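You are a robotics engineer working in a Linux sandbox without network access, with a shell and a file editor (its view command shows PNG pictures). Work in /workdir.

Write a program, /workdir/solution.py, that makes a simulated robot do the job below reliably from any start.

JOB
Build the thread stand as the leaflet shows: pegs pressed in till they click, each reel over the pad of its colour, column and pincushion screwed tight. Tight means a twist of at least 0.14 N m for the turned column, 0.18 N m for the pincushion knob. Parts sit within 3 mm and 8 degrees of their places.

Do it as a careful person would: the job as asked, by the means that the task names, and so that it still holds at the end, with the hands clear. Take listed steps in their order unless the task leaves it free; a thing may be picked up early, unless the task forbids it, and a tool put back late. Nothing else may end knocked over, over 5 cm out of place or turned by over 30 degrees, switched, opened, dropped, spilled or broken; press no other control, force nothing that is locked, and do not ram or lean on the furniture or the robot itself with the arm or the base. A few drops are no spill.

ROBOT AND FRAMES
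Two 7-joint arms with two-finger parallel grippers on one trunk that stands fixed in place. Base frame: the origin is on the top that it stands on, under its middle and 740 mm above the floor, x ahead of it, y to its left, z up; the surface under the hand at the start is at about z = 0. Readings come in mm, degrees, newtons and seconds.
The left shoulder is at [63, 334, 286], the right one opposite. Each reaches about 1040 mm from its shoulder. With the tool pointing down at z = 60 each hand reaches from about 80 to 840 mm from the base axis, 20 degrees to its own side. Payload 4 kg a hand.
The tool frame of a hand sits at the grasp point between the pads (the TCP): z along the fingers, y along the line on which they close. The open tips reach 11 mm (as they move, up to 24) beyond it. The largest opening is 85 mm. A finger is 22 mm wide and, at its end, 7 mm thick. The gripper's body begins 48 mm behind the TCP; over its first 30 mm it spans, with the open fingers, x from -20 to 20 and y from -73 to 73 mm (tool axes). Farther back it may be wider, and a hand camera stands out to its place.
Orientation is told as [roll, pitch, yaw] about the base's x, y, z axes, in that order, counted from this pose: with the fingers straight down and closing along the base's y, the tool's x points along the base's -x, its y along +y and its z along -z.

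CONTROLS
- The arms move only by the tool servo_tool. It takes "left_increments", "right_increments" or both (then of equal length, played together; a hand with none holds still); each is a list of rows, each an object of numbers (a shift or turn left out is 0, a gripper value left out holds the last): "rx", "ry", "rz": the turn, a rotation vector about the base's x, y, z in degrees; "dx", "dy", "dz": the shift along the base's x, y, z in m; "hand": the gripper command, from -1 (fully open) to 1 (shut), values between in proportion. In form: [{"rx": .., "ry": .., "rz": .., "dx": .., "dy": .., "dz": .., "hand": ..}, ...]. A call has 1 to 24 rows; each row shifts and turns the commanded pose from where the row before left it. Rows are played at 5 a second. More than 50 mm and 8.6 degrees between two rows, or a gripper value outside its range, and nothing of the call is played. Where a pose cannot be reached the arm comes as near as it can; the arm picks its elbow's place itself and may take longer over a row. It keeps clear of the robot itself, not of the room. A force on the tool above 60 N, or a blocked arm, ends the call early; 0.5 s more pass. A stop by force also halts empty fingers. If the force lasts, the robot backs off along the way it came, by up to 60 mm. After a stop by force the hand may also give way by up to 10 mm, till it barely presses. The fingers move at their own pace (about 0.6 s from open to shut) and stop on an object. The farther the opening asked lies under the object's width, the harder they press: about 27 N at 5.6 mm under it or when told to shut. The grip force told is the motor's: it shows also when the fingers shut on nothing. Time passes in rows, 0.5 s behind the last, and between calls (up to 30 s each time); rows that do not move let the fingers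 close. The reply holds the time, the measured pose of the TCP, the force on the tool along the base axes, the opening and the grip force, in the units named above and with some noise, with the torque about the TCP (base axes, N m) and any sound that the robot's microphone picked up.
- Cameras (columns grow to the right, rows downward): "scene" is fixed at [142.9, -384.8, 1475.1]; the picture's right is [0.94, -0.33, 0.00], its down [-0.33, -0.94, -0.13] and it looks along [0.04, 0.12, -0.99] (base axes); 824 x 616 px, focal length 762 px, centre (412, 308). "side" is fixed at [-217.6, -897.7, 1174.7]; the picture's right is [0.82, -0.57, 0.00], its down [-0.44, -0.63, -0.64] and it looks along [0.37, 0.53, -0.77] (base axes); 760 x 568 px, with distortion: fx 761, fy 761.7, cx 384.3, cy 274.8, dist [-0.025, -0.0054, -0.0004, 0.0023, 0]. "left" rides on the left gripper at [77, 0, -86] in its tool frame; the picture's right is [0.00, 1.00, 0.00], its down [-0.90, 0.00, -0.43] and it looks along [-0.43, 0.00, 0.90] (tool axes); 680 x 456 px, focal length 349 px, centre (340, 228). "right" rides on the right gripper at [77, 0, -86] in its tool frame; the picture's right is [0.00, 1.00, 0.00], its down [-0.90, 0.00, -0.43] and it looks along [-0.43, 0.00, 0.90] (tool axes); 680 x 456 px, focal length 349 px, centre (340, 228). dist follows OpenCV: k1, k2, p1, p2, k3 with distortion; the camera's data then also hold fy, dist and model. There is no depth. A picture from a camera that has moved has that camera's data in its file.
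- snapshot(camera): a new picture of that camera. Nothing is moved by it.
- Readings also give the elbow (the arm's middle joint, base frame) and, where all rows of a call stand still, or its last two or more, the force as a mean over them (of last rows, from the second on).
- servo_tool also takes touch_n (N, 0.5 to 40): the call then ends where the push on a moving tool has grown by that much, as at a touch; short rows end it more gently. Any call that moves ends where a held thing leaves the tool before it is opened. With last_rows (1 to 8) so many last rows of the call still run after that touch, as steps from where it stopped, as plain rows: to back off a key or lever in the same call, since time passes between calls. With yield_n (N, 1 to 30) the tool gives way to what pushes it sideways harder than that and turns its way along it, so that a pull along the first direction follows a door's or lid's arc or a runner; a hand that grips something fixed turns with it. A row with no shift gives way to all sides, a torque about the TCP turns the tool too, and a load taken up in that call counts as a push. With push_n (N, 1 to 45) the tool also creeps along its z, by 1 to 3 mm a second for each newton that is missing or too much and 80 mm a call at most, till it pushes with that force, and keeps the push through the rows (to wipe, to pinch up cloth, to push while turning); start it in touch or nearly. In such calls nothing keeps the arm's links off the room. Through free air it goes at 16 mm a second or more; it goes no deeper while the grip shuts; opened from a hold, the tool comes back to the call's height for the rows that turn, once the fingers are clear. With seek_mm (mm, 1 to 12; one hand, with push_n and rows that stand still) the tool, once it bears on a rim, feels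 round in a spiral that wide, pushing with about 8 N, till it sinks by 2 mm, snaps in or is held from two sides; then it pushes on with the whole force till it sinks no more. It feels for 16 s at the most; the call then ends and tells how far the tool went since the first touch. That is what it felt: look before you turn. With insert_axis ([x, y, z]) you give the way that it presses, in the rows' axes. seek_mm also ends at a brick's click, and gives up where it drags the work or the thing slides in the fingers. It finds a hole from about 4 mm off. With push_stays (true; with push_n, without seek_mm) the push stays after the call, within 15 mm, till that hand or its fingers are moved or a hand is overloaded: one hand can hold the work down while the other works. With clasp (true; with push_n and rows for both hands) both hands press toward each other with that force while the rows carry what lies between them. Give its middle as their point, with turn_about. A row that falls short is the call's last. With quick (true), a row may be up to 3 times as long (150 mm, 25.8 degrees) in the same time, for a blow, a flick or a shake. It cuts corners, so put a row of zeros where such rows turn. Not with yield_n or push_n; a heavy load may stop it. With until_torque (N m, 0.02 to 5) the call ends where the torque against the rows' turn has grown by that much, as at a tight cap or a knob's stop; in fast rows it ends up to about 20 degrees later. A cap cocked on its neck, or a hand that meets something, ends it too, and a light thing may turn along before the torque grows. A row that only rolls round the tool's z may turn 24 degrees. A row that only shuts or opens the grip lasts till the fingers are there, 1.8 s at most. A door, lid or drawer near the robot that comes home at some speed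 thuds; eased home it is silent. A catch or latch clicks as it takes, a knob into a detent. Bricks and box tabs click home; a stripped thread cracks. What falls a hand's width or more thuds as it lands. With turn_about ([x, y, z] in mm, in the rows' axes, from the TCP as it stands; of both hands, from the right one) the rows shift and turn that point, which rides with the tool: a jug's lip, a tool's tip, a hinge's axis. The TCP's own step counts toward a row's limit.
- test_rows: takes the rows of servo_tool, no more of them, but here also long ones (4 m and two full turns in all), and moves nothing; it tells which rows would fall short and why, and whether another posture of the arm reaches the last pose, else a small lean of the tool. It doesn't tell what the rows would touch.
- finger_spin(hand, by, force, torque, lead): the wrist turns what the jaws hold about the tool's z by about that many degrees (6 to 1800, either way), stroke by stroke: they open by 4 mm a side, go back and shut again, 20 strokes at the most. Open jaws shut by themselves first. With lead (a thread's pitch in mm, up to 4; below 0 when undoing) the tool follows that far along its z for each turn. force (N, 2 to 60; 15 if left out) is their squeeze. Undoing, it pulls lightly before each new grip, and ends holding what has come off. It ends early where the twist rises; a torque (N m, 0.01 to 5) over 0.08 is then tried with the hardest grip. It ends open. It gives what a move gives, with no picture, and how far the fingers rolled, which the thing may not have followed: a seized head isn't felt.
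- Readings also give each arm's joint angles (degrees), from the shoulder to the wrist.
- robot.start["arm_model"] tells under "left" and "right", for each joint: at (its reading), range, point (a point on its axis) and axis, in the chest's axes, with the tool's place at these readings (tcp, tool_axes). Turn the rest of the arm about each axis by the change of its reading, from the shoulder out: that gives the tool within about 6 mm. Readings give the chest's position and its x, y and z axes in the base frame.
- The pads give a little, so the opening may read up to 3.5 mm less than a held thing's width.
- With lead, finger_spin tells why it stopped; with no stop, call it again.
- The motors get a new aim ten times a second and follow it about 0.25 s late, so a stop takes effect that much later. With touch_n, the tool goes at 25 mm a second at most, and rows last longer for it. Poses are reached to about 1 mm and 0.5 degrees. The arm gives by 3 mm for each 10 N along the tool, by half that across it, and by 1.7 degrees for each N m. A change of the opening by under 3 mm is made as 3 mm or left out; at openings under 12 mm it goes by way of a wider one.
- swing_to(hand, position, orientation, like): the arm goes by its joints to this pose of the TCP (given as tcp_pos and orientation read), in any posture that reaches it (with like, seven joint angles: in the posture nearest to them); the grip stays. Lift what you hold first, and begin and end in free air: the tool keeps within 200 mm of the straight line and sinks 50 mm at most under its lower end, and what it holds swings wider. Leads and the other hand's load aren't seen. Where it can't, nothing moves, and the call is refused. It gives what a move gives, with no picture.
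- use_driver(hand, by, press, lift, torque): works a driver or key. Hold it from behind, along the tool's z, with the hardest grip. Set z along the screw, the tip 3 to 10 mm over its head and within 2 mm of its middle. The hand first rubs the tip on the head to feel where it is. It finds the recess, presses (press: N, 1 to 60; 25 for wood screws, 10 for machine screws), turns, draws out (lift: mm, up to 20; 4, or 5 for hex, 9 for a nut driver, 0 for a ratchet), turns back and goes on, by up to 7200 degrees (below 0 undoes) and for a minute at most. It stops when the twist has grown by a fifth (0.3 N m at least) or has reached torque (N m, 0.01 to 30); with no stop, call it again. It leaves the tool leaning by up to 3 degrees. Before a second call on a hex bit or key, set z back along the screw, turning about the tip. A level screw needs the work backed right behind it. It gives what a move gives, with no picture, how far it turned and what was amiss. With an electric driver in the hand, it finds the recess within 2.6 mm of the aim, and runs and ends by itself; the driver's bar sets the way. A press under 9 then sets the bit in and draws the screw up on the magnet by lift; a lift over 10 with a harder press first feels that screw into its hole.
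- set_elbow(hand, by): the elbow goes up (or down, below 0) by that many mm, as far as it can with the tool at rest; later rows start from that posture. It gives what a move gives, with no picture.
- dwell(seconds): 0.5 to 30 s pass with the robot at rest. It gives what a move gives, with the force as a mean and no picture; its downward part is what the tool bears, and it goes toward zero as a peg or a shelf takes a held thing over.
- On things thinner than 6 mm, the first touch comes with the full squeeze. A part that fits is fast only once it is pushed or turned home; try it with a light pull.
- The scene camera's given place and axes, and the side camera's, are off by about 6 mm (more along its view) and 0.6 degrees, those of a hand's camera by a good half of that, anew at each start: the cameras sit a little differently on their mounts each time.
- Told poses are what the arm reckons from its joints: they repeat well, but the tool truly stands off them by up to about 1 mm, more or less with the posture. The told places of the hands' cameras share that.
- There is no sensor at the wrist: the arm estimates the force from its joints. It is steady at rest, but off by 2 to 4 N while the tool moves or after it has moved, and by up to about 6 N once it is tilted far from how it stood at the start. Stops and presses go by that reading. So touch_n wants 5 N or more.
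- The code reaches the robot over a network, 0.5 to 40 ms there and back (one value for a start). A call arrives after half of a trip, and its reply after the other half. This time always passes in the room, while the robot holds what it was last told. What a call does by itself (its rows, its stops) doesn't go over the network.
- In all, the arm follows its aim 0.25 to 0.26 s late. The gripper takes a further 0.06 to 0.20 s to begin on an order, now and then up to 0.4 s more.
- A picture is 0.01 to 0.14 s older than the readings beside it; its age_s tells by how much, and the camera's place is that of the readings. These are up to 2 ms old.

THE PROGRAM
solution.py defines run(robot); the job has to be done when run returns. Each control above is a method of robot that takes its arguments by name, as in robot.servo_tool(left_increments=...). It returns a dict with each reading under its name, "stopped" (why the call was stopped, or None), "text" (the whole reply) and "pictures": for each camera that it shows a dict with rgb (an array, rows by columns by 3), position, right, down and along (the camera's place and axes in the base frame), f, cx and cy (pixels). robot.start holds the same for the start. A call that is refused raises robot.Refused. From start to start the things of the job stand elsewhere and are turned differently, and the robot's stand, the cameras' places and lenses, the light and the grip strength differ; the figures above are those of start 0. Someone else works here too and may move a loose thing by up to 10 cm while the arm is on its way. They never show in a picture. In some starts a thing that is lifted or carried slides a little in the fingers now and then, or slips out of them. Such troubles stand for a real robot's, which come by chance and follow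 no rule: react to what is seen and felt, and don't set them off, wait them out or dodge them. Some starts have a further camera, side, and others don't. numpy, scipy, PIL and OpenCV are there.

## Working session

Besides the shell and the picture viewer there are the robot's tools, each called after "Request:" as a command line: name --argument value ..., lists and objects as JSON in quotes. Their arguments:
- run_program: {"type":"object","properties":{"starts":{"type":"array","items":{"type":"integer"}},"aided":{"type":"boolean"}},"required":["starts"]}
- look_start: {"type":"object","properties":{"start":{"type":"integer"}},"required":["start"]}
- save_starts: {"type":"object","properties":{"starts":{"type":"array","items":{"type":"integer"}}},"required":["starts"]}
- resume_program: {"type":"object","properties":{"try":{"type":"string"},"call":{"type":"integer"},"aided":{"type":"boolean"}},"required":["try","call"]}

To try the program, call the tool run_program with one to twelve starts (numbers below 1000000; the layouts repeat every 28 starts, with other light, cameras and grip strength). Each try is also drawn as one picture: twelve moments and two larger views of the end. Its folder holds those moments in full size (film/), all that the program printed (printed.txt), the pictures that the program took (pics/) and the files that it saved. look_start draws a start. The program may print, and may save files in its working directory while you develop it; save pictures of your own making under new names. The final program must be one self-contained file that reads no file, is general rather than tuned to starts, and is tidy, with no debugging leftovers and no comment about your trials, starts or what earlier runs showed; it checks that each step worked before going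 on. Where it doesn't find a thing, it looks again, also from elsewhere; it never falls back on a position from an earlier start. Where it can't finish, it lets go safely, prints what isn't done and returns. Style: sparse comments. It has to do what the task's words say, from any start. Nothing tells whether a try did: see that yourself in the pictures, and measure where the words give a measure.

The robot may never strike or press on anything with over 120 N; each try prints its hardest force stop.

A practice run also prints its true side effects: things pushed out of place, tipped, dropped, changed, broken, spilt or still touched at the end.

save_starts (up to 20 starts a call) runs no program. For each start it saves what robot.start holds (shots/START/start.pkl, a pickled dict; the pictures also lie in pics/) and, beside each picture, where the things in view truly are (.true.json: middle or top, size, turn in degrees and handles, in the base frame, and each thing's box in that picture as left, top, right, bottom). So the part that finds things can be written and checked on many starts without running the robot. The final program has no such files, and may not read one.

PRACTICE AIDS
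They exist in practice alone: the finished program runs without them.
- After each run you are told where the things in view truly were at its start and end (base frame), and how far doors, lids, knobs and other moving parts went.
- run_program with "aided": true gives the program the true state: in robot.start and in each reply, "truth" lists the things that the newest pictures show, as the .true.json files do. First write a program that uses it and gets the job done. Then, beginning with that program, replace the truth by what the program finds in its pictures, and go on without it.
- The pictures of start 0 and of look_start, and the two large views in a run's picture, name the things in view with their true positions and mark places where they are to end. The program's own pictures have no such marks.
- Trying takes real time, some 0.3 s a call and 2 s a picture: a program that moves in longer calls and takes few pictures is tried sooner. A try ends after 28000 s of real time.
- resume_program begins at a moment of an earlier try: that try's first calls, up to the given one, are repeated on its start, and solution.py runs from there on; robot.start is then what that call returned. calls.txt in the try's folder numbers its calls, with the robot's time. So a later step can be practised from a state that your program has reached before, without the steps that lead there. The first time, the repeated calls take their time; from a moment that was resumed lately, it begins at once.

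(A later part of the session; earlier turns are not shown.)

```bash
cd /workdir/dev; cat p1_geom.py p3_arm.py
```

```text
"""Builds the thread stand: five pegs, five reels, the column, the pin dish and the pincushion knob.

Lengths are in mm, angles in degrees. Every part is a solid of revolution, placed by the middle of its
underside (base) and its axis. A pose of a hand is a pair (TCP position, matrix of the tool's axes).
"""
import itertools

import cv2
import numpy as np
from scipy import ndimage
from scipy.optimize import linear_sum_assignment
from scipy.spatial.transform import Rotation

UP, SIDEWAYS = np.array([0.0, 0.0, 1.0]), np.array([0.0, 1.0, 0.0])
LEVEL = np.diag([-1.0, 1.0, -1.0])
DOWNWARD = np.diag([1.0, -1.0, -1.0])

COLOURS = ('red', 'yellow', 'green', 'blue', 'white')
BOARD_TOP = 8.0
FOOT_RADIUS, FOOT_TOP, STUD_TOP = 78.0, 22.0, 35.0
PAD_CIRCLE, PAD_TOP = 55.0, 32.0
PITCH = 1.25

# log red/green, log blue/green and log brightness over the table's; then the spreads of saturation, hue and brightness
MATERIALS = {
    'table': (-0.08, 0.00, -0.05, 0.02, 0.02, 0.30), 'tray': (-0.13, 0.15, 0.10, 0.025, 0.02, 0.30),
    'wood': (0.18, -0.30, -0.10, 0.06, 0.03, 0.35), 'walnut': (0.15, -0.02, -0.75, 0.11, 0.09, 0.30),
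    'brass': (0.22, -0.80, -0.15, 0.22, 0.06, 0.45), 'steel': (0.00, 0.03, -0.05, 0.04, 0.04, 0.40),
    'hole': (0.20, -0.30, -1.60, 0.40, 0.35, 0.50), 'red': (0.72, -0.06, -0.70, 0.24, 0.07, 0.35),
    'yellow': (0.20, -0.85, -0.50, 0.25, 0.05, 0.35), 'green': (-0.30, -0.40, -0.80, 0.16, 0.10, 0.35),
    'blue': (-0.18, 0.45, -0.80, 0.14, 0.09, 0.38), 'white': (0.04, -0.06, -0.10, 0.05, 0.03, 0.35),
    'red pad': (0.82, 0.00, -0.25, 0.18, 0.03, 0.25), 'yellow pad': (0.17, -0.93, 0.08, 0.22, 0.04, 0.20),
    'green pad': (-0.43, -0.39, -0.35, 0.13, 0.04, 0.25), 'blue pad': (-0.28, 0.52, -0.25, 0.11, 0.04, 0.22),
    'white pad': (0.00, 0.00, 0.38, 0.025, 0.025, 0.18)}


class Trouble(Exception):
    """A step did not work, but may on another attempt."""


class GiveUp(Exception):
    """The job cannot be finished."""


def unit(v):
    return v / np.linalg.norm(v, axis=-1, keepdims=True)


def about(axis, degrees):
    return Rotation.from_rotvec(np.multiply.outer(degrees, axis), degrees=True).as_matrix()


def rotvec(R):
    return Rotation.from_matrix(R).as_rotvec(degrees=True)


def angle(a, b):
    return np.degrees(np.arccos(np.clip(np.dot(a, b), -1, 1)))


def wrap(degrees):
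    return (degrees + 180) % 360 - 180


def heading(v):
    return np.degrees(np.arctan2(v[..., 1], v[..., 0]))


def flat(degrees):
    a = np.radians(degrees)
    return np.stack([np.cos(a), np.sin(a), np.zeros_like(a)], -1)


def gap(a, b):
    return np.linalg.norm((np.asarray(a) - b)[..., :2], axis=-1)


def frame(axis):
    """Axes whose z is the given one and whose y is level."""
    y = np.cross(UP, axis)
    y = unit(y) if np.linalg.norm(y) > 1e-6 else SIDEWAYS
    return np.column_stack([np.cross(y, axis), y, axis])


def align(a, b):
    """The smallest turn that takes direction a to direction b."""
    n = np.cross(a, b)
    return about(unit(n), angle(a, b)) if np.linalg.norm(n) > 1e-9 else np.eye(3)


class Shape:
    """Outline: (radius, height, material up to the next corner), from the underside out, up and in.

    key: the material to search for; lies: its tilt when on its side; seats: heights at which the pads can take it,
    the usual one first; width: what the jaws then read; leans: how far the tool may lean from its axis when upright.
    """

    def __init__(self, outline, key=None, lies=None, seats=(), width=None, leans=(0,)):
        self.corners = np.array([c[:2] for c in outline], float)
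        self.materials = [c[2] for c in outline[:-1]]
        self.radius, self.height = self.corners.max(0)
        self.key, self.lies = key, lies
        self.seats, self.width, self.leans = seats, width, leans
        self.reversible = np.allclose(self.corners[::-1] * [1, -1] + [0, self.height], self.corners)
        slopes = heading(np.diff(self.corners, axis=0))
        self.rims = [corner for i, corner in enumerate(self.corners[1:-1])
                     if wrap(slopes[i + 1] - slopes[i]) > 38 or self.materials[i] != self.materials[i + 1]]
        self.cloud = self.surface(7.0)[0]
        self.patches = self.surface(np.clip(self.radius / 4, 3.0, 10.0))
        self.section = np.zeros((int(self.height * 5) + 5, int(self.radius * 5) + 5), np.uint8)
        cv2.fillPoly(self.section, [np.round(self.corners * 5 + [0, 1]).astype(np.int32)], 1)
        self.section = cv2.erode(self.section, np.ones((3, 3), np.uint8)).astype(bool)

    def contains(self, local):
        rows, columns = self.section.shape
        return self.section[np.clip(local[..., 2] * 5 + 1.5, 0, rows - 1).astype(int),
                            np.minimum(np.hypot(local[..., 0], local[..., 1]) * 5 + 0.5, columns - 1).astype(int)]

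    def surface(self, step):
        """Points, normals, areas and material numbers, about a step apart."""
        out = []
        for i, (a, b) in enumerate(zip(self.corners, self.corners[1:])):
            length = np.linalg.norm(b - a)
            rings = int(np.ceil(length / step))
            out_r, out_z = (b - a)[::-1] * [1, -1] / length
            for k in range(rings):
                r, z = a + (b - a) * (k + 0.5) / rings
                n = max(6, int(2 * np.pi * r / step))
                ring = flat((np.arange(n) + k % 2 / 2) * 360 / n)
                out.append((ring * r + UP * z, ring * out_r + UP * out_z, np.full(n, 2 * np.pi * r * length / rings / n),
                            np.full(n, list(MATERIALS).index(self.materials[i]))))
        return [np.concatenate(column) for column in zip(*out)]


def reel_shape(colour):
    return Shape([(0, 0.8, 'hole'), (4.3, 0.8, 'wood'), (16, 0, 'wood'), (16, 5, 'wood'), (14.8, 5, colour), (14.8, 41, 'wood'),
                  (16, 41, 'wood'), (16, 46, 'wood'), (4.3, 45.2, 'hole'), (0, 45.2, None)],
                 key=colour, lies=90.0, seats=(32, 23), width=32, leans=(0, 10, 20, 30, 45, 60))


PEG = Shape([(0, 0, 'wood'), (2.8, 0, 'wood'), (4, 1.2, 'wood'), (4, 66.8, 'wood'), (2.8, 68, 'wood'), (0, 68, None)],
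            key='wood', lies=90.0, seats=(54, 34, 64), width=8, leans=(0, 10, 20, 30, 40))
SOCKET = Shape([(0, 0, 'wood'), (9.5, 0, 'wood'), (9.5, 16, 'wood'), (5.1, 16, 'hole'), (0, 16, None)])
COLUMN = Shape([(0, 0, 'walnut'), (11.8, 0, 'walnut'), (11.8, 16, 'walnut'), (8.8, 22, 'walnut'), (8.8, 45, 'walnut'),
                (12.2, 52, 'walnut'), (12.2, 85, 'walnut'), (3.9, 85, 'steel'), (3.9, 109, 'steel'), (0, 109, None)],
               key='walnut', lies=90.0, seats=(72, 58, 82), width=24.7, leans=(0, 10, 20, 30))
DISH = Shape([(0, 0, 'hole'), (4.1, 0, 'brass'), (48, 0, 'brass'), (48, 9, 'brass'), (45, 9, 'brass'), (45, 3, 'brass'),
              (12, 3, 'brass'), (12, 16, 'brass'), (4.1, 16, 'hole'), (0, 16, None)],
             key='brass', seats=(12,), width=24, leans=(0, 8, 15))
KNOB = Shape([(0, 0, 'walnut'), (14.7, 0, 'walnut'), (14.7, 12, 'walnut'), (17.6, 12, 'walnut'), (17.6, 21.5, 'red'),
              (23.2, 33, 'red'), (19.8, 45, 'red'), (9.5, 49.5, 'red'), (0, 50, None)],
             key='red', lies=76.0, seats=(35,), width=46, leans=(0, 10, 20))
DISC = Shape([(0, 0, 'walnut'), (77.6, 0, 'walnut'), (77.6, 18.5, 'walnut'), (71, FOOT_TOP, 'walnut'), (3.9, FOOT_TOP, 'steel'),
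              (3.9, STUD_TOP, 'steel'), (0, STUD_TOP, None)], key='walnut')
REELS = {c: reel_shape(c) for c in COLOURS}
PADS = {c: Shape([(0, 0, c), (19.6, 0, c), (19.6, 10, c + ' pad'), (4.1, 9.2, 'hole'), (0, 9.2, None)]) for c in COLOURS}


class Thing:
    def __init__(self, name, shape, base, axis=UP):
        self.name, self.shape = name, shape
        self.base, self.axis = np.array(base, float), np.array(axis, float)

    def at(self, base, axis=None):
        return Thing(self.name, self.shape, base, self.axis if axis is None else axis)

    def carried(self, pose):
        return self.at(pose[0] + pose[1] @ self.base, pose[1] @ self.axis)

    def relative(self, pose):
        return self.at((self.base - pose[0]) @ pose[1], self.axis @ pose[1])

    def flipped(self):
        return self.at(self.top, -self.axis)

    @property
    def top(self):
        return self.base + self.axis * self.shape.height

    @property
    def middle(self):
        return self.base + self.axis * self.shape.height / 2

    @property
    def tilt(self):
        return angle(self.axis, UP)

    def cloud(self):
        return self.base + self.shape.cloud @ frame(self.axis).T

    def hides(self, points, eye):
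        """Which of the points lie behind this thing, seen from the eye."""
        axes = frame(self.axis)
        local, rays = (points - self.base) @ axes, unit(eye - points) @ axes
        reach = np.hypot(self.shape.radius, self.shape.height / 2)
        offset = UP * self.shape.height / 2 - local
        nearest = (offset * rays).sum(1)
        hidden = ((offset ** 2).sum(1) - nearest ** 2 < reach ** 2) & (nearest > -reach)
        steps = np.maximum(nearest[hidden] - reach, 0.8)[:, None] + np.arange(0, 2 * reach, 1.5)
        hidden[hidden] = self.shape.contains(local[hidden, None] + rays[hidden, None] * steps[..., None]).any(1)
        return hidden


class Foot:
    """The foot's middle on the table and the heading of its first pad."""

    def __init__(self, base, turn):
        self.base, self.turn = np.array(base, float), turn

    def place(self, colour=None):
        if colour is None:
            return self.base.copy()
        return self.base + PAD_CIRCLE * flat(self.turn + 72.0 * COLOURS.index(colour))

    def pieces(self):
        pads = [Thing(c + ' pad', PADS[c], self.place(c) + UP * FOOT_TOP) for c in COLOURS]
        return [Thing('foot', DISC, self.base)] + pads


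# ---------------------------------------------------------------- arms

UPPER_ARM, FOREARM, WRIST = 420.8, 314.3, 309.5
JAW_SPAN = 85.0


def tip_reach(opening):
    """How far the fingertips lie beyond the TCP."""
    return np.sqrt(57.0 ** 2 - (opening / 2 - 5.5) ** 2) - 33.0


def hand_boxes(opening, closing_to=None):
    """Low and high corners, in tool axes with y mirrored, of the room that fingers, body and camera take."""
    closing_to = opening if closing_to is None else closing_to
    inner, outer, tip, back = closing_to / 2, opening / 2, tip_reach(closing_to), tip_reach(opening)
    boxes = np.array([[-11, inner, back - 18, 11, outer + 8, tip],
                      [-12, inner, back - 40, 12, outer + 16, back - 18],
                      [-20, inner, -50, 20, outer + 31, back - 40],
                      [-20, 0, -78, 20, max(outer + 31, 60), -48],
                      [-44, 0, -130, 44, 62, -78],
                      [-47, 0, -350, 47, 47, -130],
                      [30, 0, -122, 105, 25, -66],
                      [30, 0, -205, 85, 50, -140]], float)
    return boxes[:, :3], boxes[:, 3:]


def box_corners(box):
    low, high = np.asarray(box)[..., None, :]
    return low + np.array(list(itertools.product((0, 1), repeat=3))) * (high - low)


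def box_distance(points, boxes):
    """Distance of points in tool axes to each box."""
    q = np.concatenate([points[:, :1], np.abs(points[:, 1:2]), points[:, 2:]], 1)[:, None]
    return np.linalg.norm(np.maximum(np.maximum(boxes[0] - q, q - boxes[1]), 0), axis=2)


def upright(point, turn):
    """The pose with the fingers straight down and the camera toward the given heading."""
    return np.array(point, float), about(UP, float(turn)) @ DOWNWARD


def tube(a, b, radius, step=18.0):
    a, b = np.array(a, float), np.array(b, float)
    ring = flat(np.linspace(0, 360, int(6.3 * radius / step), endpoint=False)) @ frame(unit(b - a)).T * radius
    line = np.linspace(a, b, int(np.linalg.norm(b - a) / step) + 2)
    return (line[:, None] + ring).reshape(-1, 3)


def trunk(arms):
    """The robot's fixed parts, as convex clouds."""
    plate = np.mgrid[-110:76:15.4, -30:31:15, 85:131:15].reshape(3, -1).T
    posts = [tube(arm.shoulder * [1, 1, 0], arm.shoulder + UP * 50, 52) for arm in arms]
    return posts + [tube([0, 0, 0], [0, 0, 85], 48), plate, tube([0, 0, 130], [-150, 0, 800], 24)]


class Link:
    """The robot's calls, with its newest readings and whether a click has been heard."""

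    def __init__(self, robot):
        self.robot, self.now, self.clicked = robot, dict(robot.start), False

    def call(self, name, **arguments):
        reply = getattr(self.robot, name)(**arguments)
        self.now.update(reply)
        self.clicked |= any(line.startswith('heard') and ('snap' in line or 'click' in line) for line in reply['text'].splitlines())
        return reply


class Arm:
    def __init__(self, link, name):
        self.link, self.name = link, name
        self.side = 1 if name == 'left' else -1
        chest = np.array(link.now['chest position'])
        self.shoulder = np.append(link.now['arm_model'][name]['point'][0][:2], 0) + chest
        self.aim = self.pose
        self.opening = self.read('width')
        self.held = None
        self.parked = False

    def read(self, what):
        return np.array(self.link.now[f'{self.name}_{what}'], float)

    @property
    def pose(self):
        return self.read('tcp_pos'), Rotation.from_euler('xyz', self.read('orientation'), degrees=True).as_matrix() @ LEVEL

    def posture(self, p, R):
        """Joint angles with the elbow straight up, and where the elbow and wrist then lie."""
        wrist = p - WRIST * R[..., 2]
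        w = wrist - self.shoulder
        r, d = np.hypot(w[..., 0], w[..., 1]), np.linalg.norm(w, axis=-1)
        bend = 180 - np.degrees(np.arccos(np.clip((UPPER_ARM ** 2 + FOREARM ** 2 - d ** 2) / (2 * UPPER_ARM * FOREARM), -1, 1)))
        lean = np.degrees(np.arctan2(r, w[..., 2]) - np.arccos(np.clip((UPPER_ARM ** 2 + d ** 2 - FOREARM ** 2) / (2 * UPPER_ARM * d), -1, 1)))
        turn = about(UP, heading(w))
        M = np.swapaxes(turn @ about(SIDEWAYS, lean + bend), -1, -2) @ R
        q5, q7 = heading(M[..., 2]), wrap(np.degrees(np.arctan2(M[..., 2, 1], -M[..., 2, 0])) - 180)
        q6 = np.degrees(np.arccos(np.clip(M[..., 2, 2], -1, 1)))
        s = self.side
        joints = np.stack([-s * heading(w), lean, 0 * lean, bend, s * q5, q6, s * q7], -1)
        return joints, self.shoulder + UPPER_ARM * (turn @ about(SIDEWAYS, lean))[..., 2], wrist

    def body(self, pose=None):
        """Upper arm, forearm, wrist and hand as convex clouds, at a pose or as they are now."""
        p, R = pose or self.pose
        _, elbow, wrist = self.posture(p, R)
        elbow = elbow if pose else self.read('elbow')
        hand = np.mgrid[-45:106:15, -60:61:15, -205:25:19].reshape(3, -1).T
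        hand = hand[(hand[:, 0] < 25) | (hand[:, 2] < -65)]
        return [tube(self.shoulder, elbow, 55), tube(elbow, wrist, 55), tube(wrist, p - 130 * R[:, 2], 50), p + hand @ R.T]

    def strain(self, p, R):
        """A cost that grows toward the joints' limits and is infinite beyond them."""
        q, _, wrist = self.posture(p, R)
        slack = np.stack([140 - abs(q[..., 0]), q[..., 1] + 25, 143 - q[..., 3], q[..., 3] - 18, 110 - abs(q[..., 4]),
                          q[..., 5] - 10, 113 - q[..., 5], 165 - abs(q[..., 6]), gap(wrist, self.shoulder) / 4 - 25], -1)
        scale = np.array([20, 10, 5, 10, 30, 8, 8, 25, 10])
        return np.where(slack.min(-1) > 0, np.exp(-np.maximum(slack, 0) / scale).sum(-1), np.inf)

    def polar(self, pose):
        """The wrist's distance and heading from the shoulder, the TCP's height, the tool's two tilts and its roll."""
        p, R = pose
        w = p - WRIST * R[:, 2] - self.shoulder
        local = about(UP, -heading(w)) @ R
        tilt = align(-UP, local[:, 2])
        return np.array([np.hypot(*w[:2]), heading(w), p[2], *rotvec(tilt)[:2], heading((tilt.T @ local)[:, 0])])

    def from_polar(self, v):
        R = about(UP, v[1]) @ Rotation.from_rotvec([v[3], v[4], 0], degrees=True).as_matrix() @ about(UP, v[5]) @ DOWNWARD
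        p = self.shoulder + v[0] * flat(v[1]) + WRIST * R[:, 2]
        return np.array([p[0], p[1], v[2]]), R

    def arc(self, a, b):
        """Poses from a to b along which the wrist goes round the shoulder and no joint winds up."""
        def between(t):
            v = start + (end - start) * t
            half = np.radians(np.clip(end[1] - start[1], -140, 140)) / 2
            v[0] = max(v[0] * np.cos(half) / np.cos((2 * t - 1) * half), min(v[0], 280))
            return self.from_polar(v)

        start, end = self.polar(a), self.polar(b)
        fine = [between(t) for t in np.linspace(0, 1, 13)]
        steps = [max(np.linalg.norm(q[0] - p[0]) / 42, np.linalg.norm(rotvec(q[1] @ p[1].T)) / 7.5, 1e-6) for p, q in zip(fine, fine[1:])]
        count = np.cumsum([0] + steps)
        marks = np.linspace(0, count[-1], int(np.ceil(count[-1])) + 1)[1:]
        return [between(t) for t in np.interp(marks, count, np.linspace(0, 1, 13))]

    @staticmethod
    def line(a, b, step=45.0, turn=8.0):
        shift, spin = b[0] - a[0], rotvec(b[1] @ a[1].T)
        n = int(np.ceil(max(np.linalg.norm(shift) / step, np.linalg.norm(spin) / turn, 1e-6)))
        return [(a[0] + shift * k / n, Rotation.from_rotvec(spin * k / n, degrees=True).as_matrix() @ a[1]) for k in range(1, n + 1)]

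    def rows(self, poses):
        return [dict(zip(('dx', 'dy', 'dz', 'rx', 'ry', 'rz'), map(float, [*(b[0] - a[0]) / 1000, *rotvec(b[1] @ a[1].T)])))
                for a, b in zip([self.aim] + poses, poses)]

    def can_follow(self, poses):
        keys = [poses[i] for i in np.unique(np.linspace(0, len(poses) - 1, 24).round().astype(int))]
        try:
            return 'fall short' not in self.link.call('test_rows', **{self.name + '_increments': self.rows(keys)})['text']
        except self.link.robot.Refused:
            return False

    def follow(self, poses, opening=None, **options):
        """Plays the poses; returns why it stopped early, or None."""
        self.parked = False
        poses = [pose for a, b in zip([self.aim] + poses, poses) for pose in self.line(a, b, 49.0, 8.4)]
        for i in range(0, len(poses), 24):
            rows = self.rows(poses[i:i + 24])
            if opening is not None:
                self.opening = opening
                rows[0]['hand'] = float(np.clip(1 - 2 * opening / JAW_SPAN, -1, 1))
            stopped = self.link.call('servo_tool', **{self.name + '_increments': rows}, **options)['stopped']
            self.aim = self.pose if stopped or 'push_n' in options else poses[i:i + 24][-1]
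            if stopped:
                return stopped
        return None

    def travel(self, poses, opening=None):
        """Goes through free air and comes to rest."""
        stopped = self.follow(poses + poses[-1:], opening)
        if stopped:
            raise Trouble(f'the {self.name} arm was stopped: {stopped}')
        miss = np.linalg.norm(self.pose[0] - poses[-1][0])
        if miss > 2.5 or np.linalg.norm(rotvec(self.pose[1] @ poses[-1][1].T)) > 1.5:
            self.aim = self.pose
            if miss > 25 or self.follow(self.line(self.aim, poses[-1]) + poses[-1:]) or np.linalg.norm(self.pose[0] - poses[-1][0]) > 4:
                self.aim = self.pose
                raise Trouble(f'the {self.name} arm fell short')

    def shifted(self, by):
        return self.aim[0] + by, self.aim[1]

    def settle(self, pose, point, within=0.3):
        """Trims the aim until a point fixed in the tool is measured to lie where it would at the pose."""
        for _ in range(3):
            p, R = self.pose
            miss = pose[0] + pose[1] @ point - p - R @ point
            if np.linalg.norm(miss * [1, 1, 0.4]) < within:
                return
            self.follow([self.shifted(np.clip(miss, -6, 6))])

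    def jaws(self, opening):
        self.follow([self.aim], opening)
        for _ in range(2):
            if abs(self.read('width') - opening) < 2.5 or (opening == 0 and self.read('grasp_force') > 12):
                break
            self.follow([self.aim] * 2)
        return float(self.read('width'))

    @staticmethod
    def grips(shape, width):
        return shape.width - (6 if shape is KNOB else 4) < width < shape.width + 3

    def spin(self, **arguments):
        reply = self.link.call('finger_spin', hand=self.name, **arguments)
        self.aim, self.opening = self.pose, float(self.read('width'))
        return reply

    def swing(self, pose):
        """Takes the pose with the elbow up, whatever the posture was."""
        self.link.call('swing_to', hand=self.name, position=pose[0].tolist(), like=self.posture(*pose)[0].tolist(),
                       orientation=Rotation.from_matrix(pose[1] @ LEVEL).as_euler('xyz', degrees=True).tolist())
        self.aim = pose if np.linalg.norm(self.pose[0] - pose[0]) < 2.5 else self.pose

    def elbow_astray(self):
        return np.linalg.norm(self.read('elbow') - self.posture(*self.pose)[1])
```

```bash
cd /workdir/dev; cat p5_job.py
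```

```text
# ---------------------------------------------------------------- the job

INNER_STATIONS = ((360, 280, 0), (305, 280, 0), (360, 90, -15), (230, 90, -15))
OUTER_STATIONS = ((340, 500, 15), (200, 560, 10))
SURVEY_CHANGES = ((0, 0, 310, 0), (-25, -45, 265, 25), (-10, -20, 270, -25))
TOUCH = 7.0
SETBACKS = 6


class Job:
    def __init__(self, robot):
        self.link, self.scene = Link(robot), Scene()
        self.arms = [Arm(self.link, name) for name in ('left', 'right')]
        self.eyes = {arm: Eye() for arm in self.arms}
        self.done, self.failed_grasps = [], set()
        self.surveys, self.lost = 0, True

    # ------------------------------------------------------------ moving and looking

    def other(self, arm):
        return self.arms[arm is self.arms[0]]

    def parking(self, arm):
        wall = self.scene.ground.left if arm.side > 0 else -self.scene.ground.right
        turn = arm.side * np.degrees(np.arcsin(np.clip((wall - abs(arm.shoulder[1]) - 110) / 385, -0.15, 0.8)))
        return upright(arm.shoulder * [1, 1, 0] + 280 * flat(turn) + UP * 270, turn)

    def room(self, arm, without=None):
        other = self.other(arm)
        things = self.scene.things(without)
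        return Room(arm, self.scene.ground, trunk(self.arms) + other.body(self.parking(other)), things)

    def park(self, arm):
        if not arm.parked:
            opening = None if arm.held else 14.0
            arm.travel(self.route(arm, self.parking(arm), opening) or arm.arc(arm.aim, self.parking(arm)), opening)
            if arm.elbow_astray() > 40 and not arm.held:
                arm.swing(self.parking(arm))
            arm.parked = True

    def route(self, arm, pose, opening=None):
        width = arm.held.shape.width if arm.held else max(arm.opening, opening or 0)
        return self.room(arm).route(arm.aim, pose, width, arm.held)

    def go(self, arm, pose, opening=None, onward=()):
        """Travels to the pose, if there is a free way there and the arm can follow it and the onward poses."""
        self.park(self.other(arm))
        poses = self.route(arm, pose, opening)
        if poses is None or not arm.can_follow(poses + list(onward)):
            return False
        arm.travel(poses, opening)
        return True

    def look(self, arm):
        picture = self.link.call('snapshot', camera=arm.name)['pictures'][arm.name]
        bodies = trunk(self.arms) + self.other(arm).body() + [thing.cloud() for thing in self.load(arm)]
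        return View(picture, self.eyes[arm], arm.pose, float(arm.read('width')), bodies)

    @staticmethod
    def load(arm):
        return [arm.held.carried(arm.pose)] if arm.held else []

    def unfold(self):
        """Brings both hands before their shoulders, the outer one first."""
        for arm in sorted(self.arms, key=lambda arm: -arm.side * arm.pose[0][1]):
            rest = upright([360, 280 * arm.side, 310], 0)
            p, R = arm.aim
            arm.follow(arm.line(arm.aim, (np.array([min(p[0], 370), p[1], 310]), R)))
            turn = heading(rest[0] - arm.shoulder) - heading(arm.aim[0] - arm.shoulder)
            arm.follow(arm.arc(arm.aim, (rest[0], about(UP, turn) @ R)))
            arm.swing(rest)

    def sweep(self, arm, stations):
        dx, dy, height, roll = SURVEY_CHANGES[self.surveys % len(SURVEY_CHANGES)]
        views = []
        if stations and arm.aim[0][2] < height - 1:
            arm.travel(arm.line(arm.aim, arm.shifted(UP * (min(height, 270) - arm.aim[0][2]))))
        for x, y, turn in stations:
            pose = upright([x + dx, arm.side * (y + dy), height], arm.side * turn + roll)
            if np.isfinite(arm.strain(*pose)):
                arm.travel(arm.arc(arm.aim, pose), None if arm.held else JAW_SPAN)
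                views.append(self.look(arm))
                note_tints(views[-1])
        return views

    def survey(self):
        """Looks over the whole table and finds the foot and every part that is still loose."""
        scene, views = self.scene, []
        for arm in sorted(self.arms, key=lambda arm: arm.parked):
            views += self.sweep(arm, INNER_STATIONS[::-1])
        scene.ground = Ground(views)
        for arm, wall in zip(self.arms, (scene.ground.left, -scene.ground.right)):
            views += self.sweep(arm, [(x, min(y, wall - 140), turn) for x, y, turn in OUTER_STATIONS if wall > 560])
        scene.ground = Ground(views)
        self.surveys += 1
        if not scene.find_foot(views):
            raise Trouble('the foot is not to be seen')
        for arm in self.arms:
            if not self.eyes[arm].trim.any():
                self.calibrate(arm)
        wanted = [step.name for step in STEPS if step not in scene.mounted]
        for arm in self.arms:
            if arm.held:
                wanted.remove(arm.held.name)
        scene.find_parts(views, wanted)
        self.lost = False

    def calibrate(self, arm):
        """Learns how the hand's camera sits, from views of the foot with the hand turned three ways."""
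        views, base = [], self.scene.foot.base
        outward = heading(base - arm.shoulder)
        for roll, height in ((0, 230), (-75, 170), (75, 155)):
            for out in (10, 45, 80):
                if self.go(arm, upright(base + out * flat(outward) + UP * height, outward + roll), JAW_SPAN):
                    views.append(self.look(arm))
                    break
        if len(views) < 2 or not all(self.scene.fit_foot(views, slack=slack, eye=self.eyes[arm]) for slack in (7.0, 2.0)):
            self.eyes[arm].trim = np.zeros(6)
            raise Trouble(f'the {arm.name} camera could not be checked on the foot')

    # ------------------------------------------------------------ picking up

    def free_spots(self, thing, most=10):
        """Free places on the table, spread out, the nearest to the thing first."""
        spots = self.scene.ground.spots()
        for other in self.scene.things(thing):
            spots = spots[gap(spots, other.middle) > other.shape.radius + 70]
        chosen = []
        for spot in spots[np.argsort(gap(spots, thing.middle))]:
            if all(gap(spot, other) > 70 for other in chosen) and min(gap(spot, arm.shoulder) for arm in self.arms) > 240:
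                chosen.append(spot)
        return chosen[:most]

    def resting_places(self, thing, spots):
        """The thing upright on each spot, and lying there in each direction."""
        stood = [thing.at(spot, UP) for spot in spots if thing.shape is not PEG]
        laid = [lying(thing.name, thing.shape, turn) for turn in np.arange(0, 360, 45.0) if thing.shape.lies]
        return stood, [part.at(part.base + spot + UP * 3) for spot in spots for part in laid]

    def plans(self, step, thing):
        """Grasps with their targets: None for the stand, else a place from which the part can be taken better."""
        rooms = [self.room(arm, thing) for arm in self.arms]
        shape = thing.shape

        def transfers(thing, targets, steep=False):
            leans = (45, 60, 75, 90) if steep else (30, 45, 60) if thing.tilt > 50 else shape.leans
            leans, seats = {side * lean for side in (1, -1) for lean in leans}, shape.seats[:None if steep else 1]
            found = [(cost + 0.5 * grasp.arm.parked, grasp, target)
                     for room in rooms for cost, grasp, target in room.transfers(thing, targets, sorted(leans), seats)]
            return [entry[1:] for entry in sorted(found, key=lambda entry: entry[0])]

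        def direct(thing):
            return [] if shape is KNOB and thing.tilt > 50 else transfers(thing, [step.on(self.scene.foot, step.rest)])

        yield from ((grasp, None) for grasp, _ in direct(thing))
        stood, laid = self.resting_places(thing, self.free_spots(thing))
        stood = [place for place in stood if direct(place)]
        yield from transfers(thing, stood)
        steep = sorted(side * lean for side in (1, -1) for lean in (45, 60, 75, 90))
        if thing.tilt > 50 and any(next(room.grasps(thing, steep, shape.seats), None) for room in rooms):
            for place in laid:
                if direct(place) or transfers(place, stood[:3]):
                    yield from transfers(thing, [place], steep=True)

    def fetch(self, step):
        """Picks up the step's part in a way that lets it be fitted."""
        for _ in range(4):
            arm, target = self.pick_up(step)
            if target is None:
                return arm
            if not self.put_down(arm, target):
                self.put_aside(arm)
        raise Trouble(f'the {step.name} does not come to lie so that it can be fitted')

    def pick_up(self, step):
        parts = [part for part in self.scene.loose if part[0].name == step.name]
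        for part in sorted(parts, key=lambda part: (part[0].tilt > 50, gap(part[0].base, self.scene.foot.base))):
            for grasp, target in self.plans(step, part[0]):
                key = step, grasp.arm.name, grasp.flip, grasp.seat, grasp.spin, grasp.lean, tuple(part[0].middle // 30)
                pose = grasp.pose(part[0], self.scene.ground)
                hover = pose[0] + Grasp.way(pose) * rise(part[0]), pose[1]
                if key not in self.failed_grasps and self.go(grasp.arm, hover, Grasp.opening(step.shape), [pose]):
                    self.close_in(grasp, part)
                    self.failed_grasps.add(key)
                    self.take(grasp, part)
                    self.failed_grasps.remove(key)
                    return grasp.arm, target
        self.lost = True
        raise Trouble(f'the {step.name} is ' + ('out of reach' if parts else 'not to be seen'))

    def close_in(self, grasp, part):
        """Looks at the part from just above its grasp, until the hand stands right."""
        arm, scene = grasp.arm, self.scene
        for _ in range(3):
            view, near = self.look(arm), [thing for thing in scene.near(part[0]) if thing not in part and thing.shape is not SOCKET]
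            things, support = best_refit(part, view, near)
            if support < 0.5 or likeness(things, [view], scene.ground, near)[0] < 0:
                self.lost = True
                raise Trouble(f'the {part[0].name} is not where it was')
            part[:] = things
            pose = grasp.pose(part[0], scene.ground)
            hover = pose[0] + Grasp.way(pose) * rise(part[0]), pose[1]
            near_enough = np.linalg.norm(hover[0] - arm.aim[0]) < 4 and np.linalg.norm(rotvec(hover[1] @ arm.aim[1].T)) < 3
            arm.travel(arm.line(arm.aim, hover))
            if near_enough:
                return

    def take(self, grasp, part):
        arm, thing, scene = grasp.arm, part[0], self.scene
        pose, hover = grasp.pose(thing, scene.ground), arm.aim
        self.lost = True
        if arm.follow(arm.line(arm.aim, pose), touch_n=TOUCH) and np.linalg.norm(arm.pose[0] - pose[0]) > 3:
            raise Trouble(f'the fingers met something on the way to the {thing.name}')
        arm.settle(pose, np.zeros(3), 0.5)
        if thing.shape is PEG and thing.tilt > 50 and arm.follow(arm.line(arm.aim, arm.shifted(-UP * 6), step=1.0), touch_n=5.0):
            arm.follow([arm.shifted(UP * 0.8)])
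        if not arm.grips(thing.shape, arm.jaws(0.0)):
            raise Trouble(f'the fingers did not get hold of the {thing.name}')
        held = grasp.orient(thing).relative(arm.pose)
        arm.held = held.at(held.base * [1, 0, 1], unit(held.axis * [1, 0, 1]))
        scene.loose.remove(part)
        scene.sockets += part[1:]
        arm.travel(arm.line(arm.aim, arm.shifted(hover[0] - pose[0]), step=25.0))
        self.lost = False
        self.check_hold(arm)

    def check_hold(self, arm):
        if not arm.grips(arm.held.shape, arm.read('width')):
            name, arm.held, self.lost = arm.held.name, None, True
            raise Trouble(f'the {name} slipped out of the fingers')

    # ------------------------------------------------------------ putting down

    def carry(self, arm, target, clearance):
        """Brings the held part over the target; returns the hand's spin about it."""
        for _, spin, pose in self.room(arm).placings(arm.held, target):
            if self.go(arm, (pose[0] + UP * clearance, pose[1]), onward=[pose]):
                self.check_hold(arm)
                return spin
        return None

    def let_go(self, arm):
        shape, arm.held = arm.held.shape, None
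        arm.jaws(Grasp.opening(shape))
        arm.aim = arm.pose

    def withdraw(self, arm, height=70.0):
        arm.travel(arm.line(arm.aim, arm.shifted(Grasp.way(arm.aim) * height), step=25.0))

    def put_down(self, arm, target):
        """Sets the held part on a free place of the table, if there is a way there."""
        spin = self.carry(arm, target, 45.0)
        if spin is None:
            return False
        arm.held = fit_held(arm.held, self.look(arm))
        pose = set_down(arm.held, target, spin)
        arm.travel(arm.line(arm.aim, (pose[0] + UP * 15, pose[1])))
        arm.follow(arm.line(arm.aim, (pose[0] - UP * 6, pose[1]), step=3.0), touch_n=5.0)
        self.check_hold(arm)
        self.let_go(arm)
        self.scene.loose.append([target.at(target.base - UP * target.cloud()[:, 2].min())])
        self.withdraw(arm)
        return True

    def put_aside(self, arm):
        thing = self.load(arm)[0]
        if not any(self.put_down(arm, place) for place in sum(self.resting_places(thing, self.free_spots(thing)), [])):
            raise GiveUp(f'there is no place for the {thing.name}')

    # ------------------------------------------------------------ fitting

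    def aim_at(self, arm, step, touched):
        """Finds the foot and the held part in one picture."""
        view = self.look(arm)
        arm.held = fit_held(arm.held, view, touched)
        if not self.scene.fit_foot([view], self.load(arm)):
            self.lost = True
            raise Trouble('the foot is not where it was')

    def mount(self, arm, step):
        """Lowers the held part into its place."""
        scene = self.scene
        spin = self.carry(arm, step.on(scene.foot, step.rest), step.entry - step.rest + 25)
        if spin is None:
            self.put_aside(arm)
            raise Trouble(f'there is no way to bring the {step.name} to the stand')

        def pose_at(height):
            return set_down(arm.held, step.on(scene.foot, height), spin)

        def height():
            return arm.held.carried(arm.pose).base[2] - scene.foot.base[2]

        def lower(to, touch):
            return arm.follow(arm.line(arm.aim, arm.shifted(UP * (to - height())), step=4.0), touch_n=touch)

        for attempt in range(4):
            self.aim_at(arm, step, attempt > 0)
            arm.travel(arm.line(arm.aim, pose_at(step.entry + 20)))
            if not lower(step.entry + 3.5, TOUCH):
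                arm.settle(pose_at(step.entry + 3.5), arm.held.base)
                lower(step.rest - 3, TOUCH)
            self.check_hold(arm)
            if height() > step.entry - 3.5 and attempt >= 2 and step.shape is not KNOB:
                arm.follow([arm.aim] * 4, push_n=10.0, seek_mm=5.0, insert_axis=[0, 0, -1])
            if height() < max(step.entry - 3.5, step.rest + 2.5):
                break
            arm.held = arm.held.at(arm.held.base + arm.pose[1].T @ UP * (step.entry - 0.7 - height()))
            arm.travel(arm.line(arm.aim, arm.shifted(UP * 25)))
        else:
            self.put_aside(arm)
            raise Trouble(f'the {step} does not go in')
        for _ in range(2):
            if height() > step.rest + 1.5:
                lower(step.rest - 3, 2 * TOUCH)
        scene.mounted[step] = step.rest

    def press(self, arm, step, force):
        """Presses the part down with the shut fingers."""
        thing = step.on(self.scene.foot, self.scene.mounted[step])
        aside = 0.0 if step.shape is PEG else 12.0
        for turn in sorted(SPINS, key=lambda turn: abs(wrap(turn - heading(thing.base - arm.shoulder)))):
            pose = upright(thing.top + UP * (tip_reach(0.0) + 3) + aside * flat(turn), turn)
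            if self.go(arm, (pose[0] + UP * 25, pose[1]), 0.0, [pose]):
                arm.travel(arm.line(arm.aim, pose))
                arm.settle(pose, np.zeros(3), 0.5)
                arm.follow(arm.line(arm.aim, arm.shifted(-UP * 14), step=2.0), touch_n=TOUCH)
                arm.follow([arm.aim] * 12, push_n=force)
                arm.travel(arm.line(arm.aim, arm.shifted(UP * 45)), Grasp.opening(step.shape))
                return True
        return False

    def click(self, arm, step):
        """Pushes the peg home, first as it is held, then from above."""
        if arm.held:
            if not self.link.clicked:
                arm.follow(arm.line(arm.aim, arm.shifted(-UP * 8), step=2.0))
            self.let_go(arm)
            self.withdraw(arm)
        for force in (30.0, 44.0):
            self.check_seat(arm, step)
            if self.link.clicked:
                return
            arm = next((arm for arm in (arm, self.other(arm)) if self.press(arm, step, force)), arm)
        if not self.link.clicked:
            raise Trouble(f'the {step} has not clicked')

    def regrip(self, arm, step):
        """Puts open fingers round the part, on its axis; returns the arm that could."""
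        for arm in (arm, self.other(arm)):
            thing = step.on(self.scene.foot, self.scene.mounted[step])
            for turn in heading(thing.base - arm.shoulder) + np.array([0, 36, -36]):
                seat = UP * (step.shape.seats[0] + tip_reach(step.shape.width) - 12)
                pose = upright(thing.base + seat, turn)
                if self.go(arm, (pose[0] + UP * 70, pose[1]), step.shape.width + 14, [pose]):
                    self.check_seat(arm, step)
                    pose = upright(step.on(self.scene.foot, self.scene.mounted[step]).base + seat, turn)
                    arm.travel(arm.line(arm.aim, (pose[0] + UP * 60, pose[1])))
                    if arm.follow(arm.line(arm.aim, pose), touch_n=TOUCH):
                        raise Trouble(f'the fingers met something on the way to the {step}')
                    arm.settle(pose, np.zeros(3))
                    return arm
        raise Trouble(f'the {step} cannot be reached from above')

    def screw(self, arm, step):
        """Turns the part until its twist is reached and it is seen to be down."""
        held = arm.held
        if held and (angle(held.axis, -UP) > 2 or abs(held.base[0]) > 1.2):
            self.let_go(arm)
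            self.withdraw(arm)
        if not arm.held:
            arm = self.regrip(arm, step)
        arm.held, tight = None, False
        for _ in range(5):
            reply = arm.spin(by=720, lead=PITCH, torque=step.twist)
            tight = 'torque asked for' in reply['text']
            if tight:
                break
        self.withdraw(arm)
        self.scene.mounted[step] = step.home
        self.check_seat(arm, step)
        if not tight or self.scene.mounted[step] != step.home:
            raise Trouble(f'the {step} is not screwed tight')

    def check_seat(self, arm, step):
        """Sees that the part sits in its place, and how high."""
        scene, view = self.scene, self.look(arm)
        if not scene.fit_foot([view], [step.on(scene.foot, scene.mounted[step])], without=step):
            self.lost = True
            raise Trouble('the foot is not where it was')
        thing, support = fit_height(step.on(scene.foot, step.home), view, scene.stand(without=step), step.entry - step.home)
        if support < 0.45:
            del scene.mounted[step]
            self.lost = True
            raise Trouble(f'the {step} is not in its place')
        height = thing.base[2] - scene.foot.base[2]
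        scene.mounted[step] = step.home if height < step.home + 2.8 else height

    def install(self, step):
        scene = self.scene
        arm = next((arm for arm in self.arms if arm.held), None)
        if step not in scene.mounted:
            arm = arm or self.fetch(step)
            self.link.clicked = False
            self.mount(arm, step)
        elif arm is None:
            arm = self.view_stand(step)
        if step.shape is PEG:
            self.click(arm, step)
        elif step.twist:
            self.screw(arm, step)
        else:
            if arm.held:
                self.let_go(arm)
                self.withdraw(arm)
            self.check_seat(arm, step)
            if scene.mounted[step] != step.home:
                self.press(arm, step, 12.0)
                raise Trouble(f'the {step} is not down')

    def view_stand(self, step):
        """Brings a hand over the step's place."""
        top = step.on(self.scene.foot, step.home).top
        for arm in sorted(self.arms, key=lambda arm: arm.parked):
            if self.go(arm, upright(top + UP * 80, heading(top - arm.shoulder)), Grasp.opening(step.shape)):
                return arm
        raise Trouble('the stand cannot be reached')

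    # ------------------------------------------------------------ the whole

    def recover(self):
        """Brings the hands up into free air."""
        for arm in self.arms:
            arm.aim = arm.pose
            if arm.held and not arm.grips(arm.held.shape, arm.read('width')):
                arm.held, self.lost = None, True
            if arm.aim[0][2] < 220:
                if not arm.held and arm.read('grasp_force') > 5:
                    arm.jaws(min(float(arm.read('width')) + 12, JAW_SPAN))
                arm.follow(arm.line(arm.aim, arm.shifted(Grasp.way(arm.aim) * min(220 - arm.aim[0][2], 110)), step=25.0))

    def build(self):
        self.unfold()
        for stage in STAGES:
            queue, setbacks = list(stage), 0
            while queue:
                step = queue[0]
                try:
                    if self.lost:
                        self.survey()
                    self.install(step)
                    self.done.append(queue.pop(0))
                except (Trouble, self.link.robot.Refused) as trouble:
                    print(f'Setback: {trouble}.')
                    self.recover()
                    setbacks += 1
                    if setbacks > SETBACKS + len(stage):
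                        raise GiveUp(f'the {step} could not be fitted')
                    if step not in self.scene.mounted and not any(arm.held for arm in self.arms):
                        queue.append(queue.pop(0))

    def finish(self):
        """Puts down what is still held and takes the hands away."""
        for arm in self.arms:
            try:
                if arm.held:
                    self.put_aside(arm)
                if self.scene.foot:
                    self.park(arm)
            except (Trouble, GiveUp, self.link.robot.Refused) as trouble:
                print(f'While clearing the hands: {trouble}.')


def run(robot):
    job = Job(robot)
    try:
        job.build()
    except GiveUp as reason:
        print(f'Giving up: {reason}.')
    job.finish()
    left = [str(step) for step in STEPS if step not in job.done]
    print('Not done: ' + ', '.join(left) + '.' if left else 'The thread stand is built.')
```

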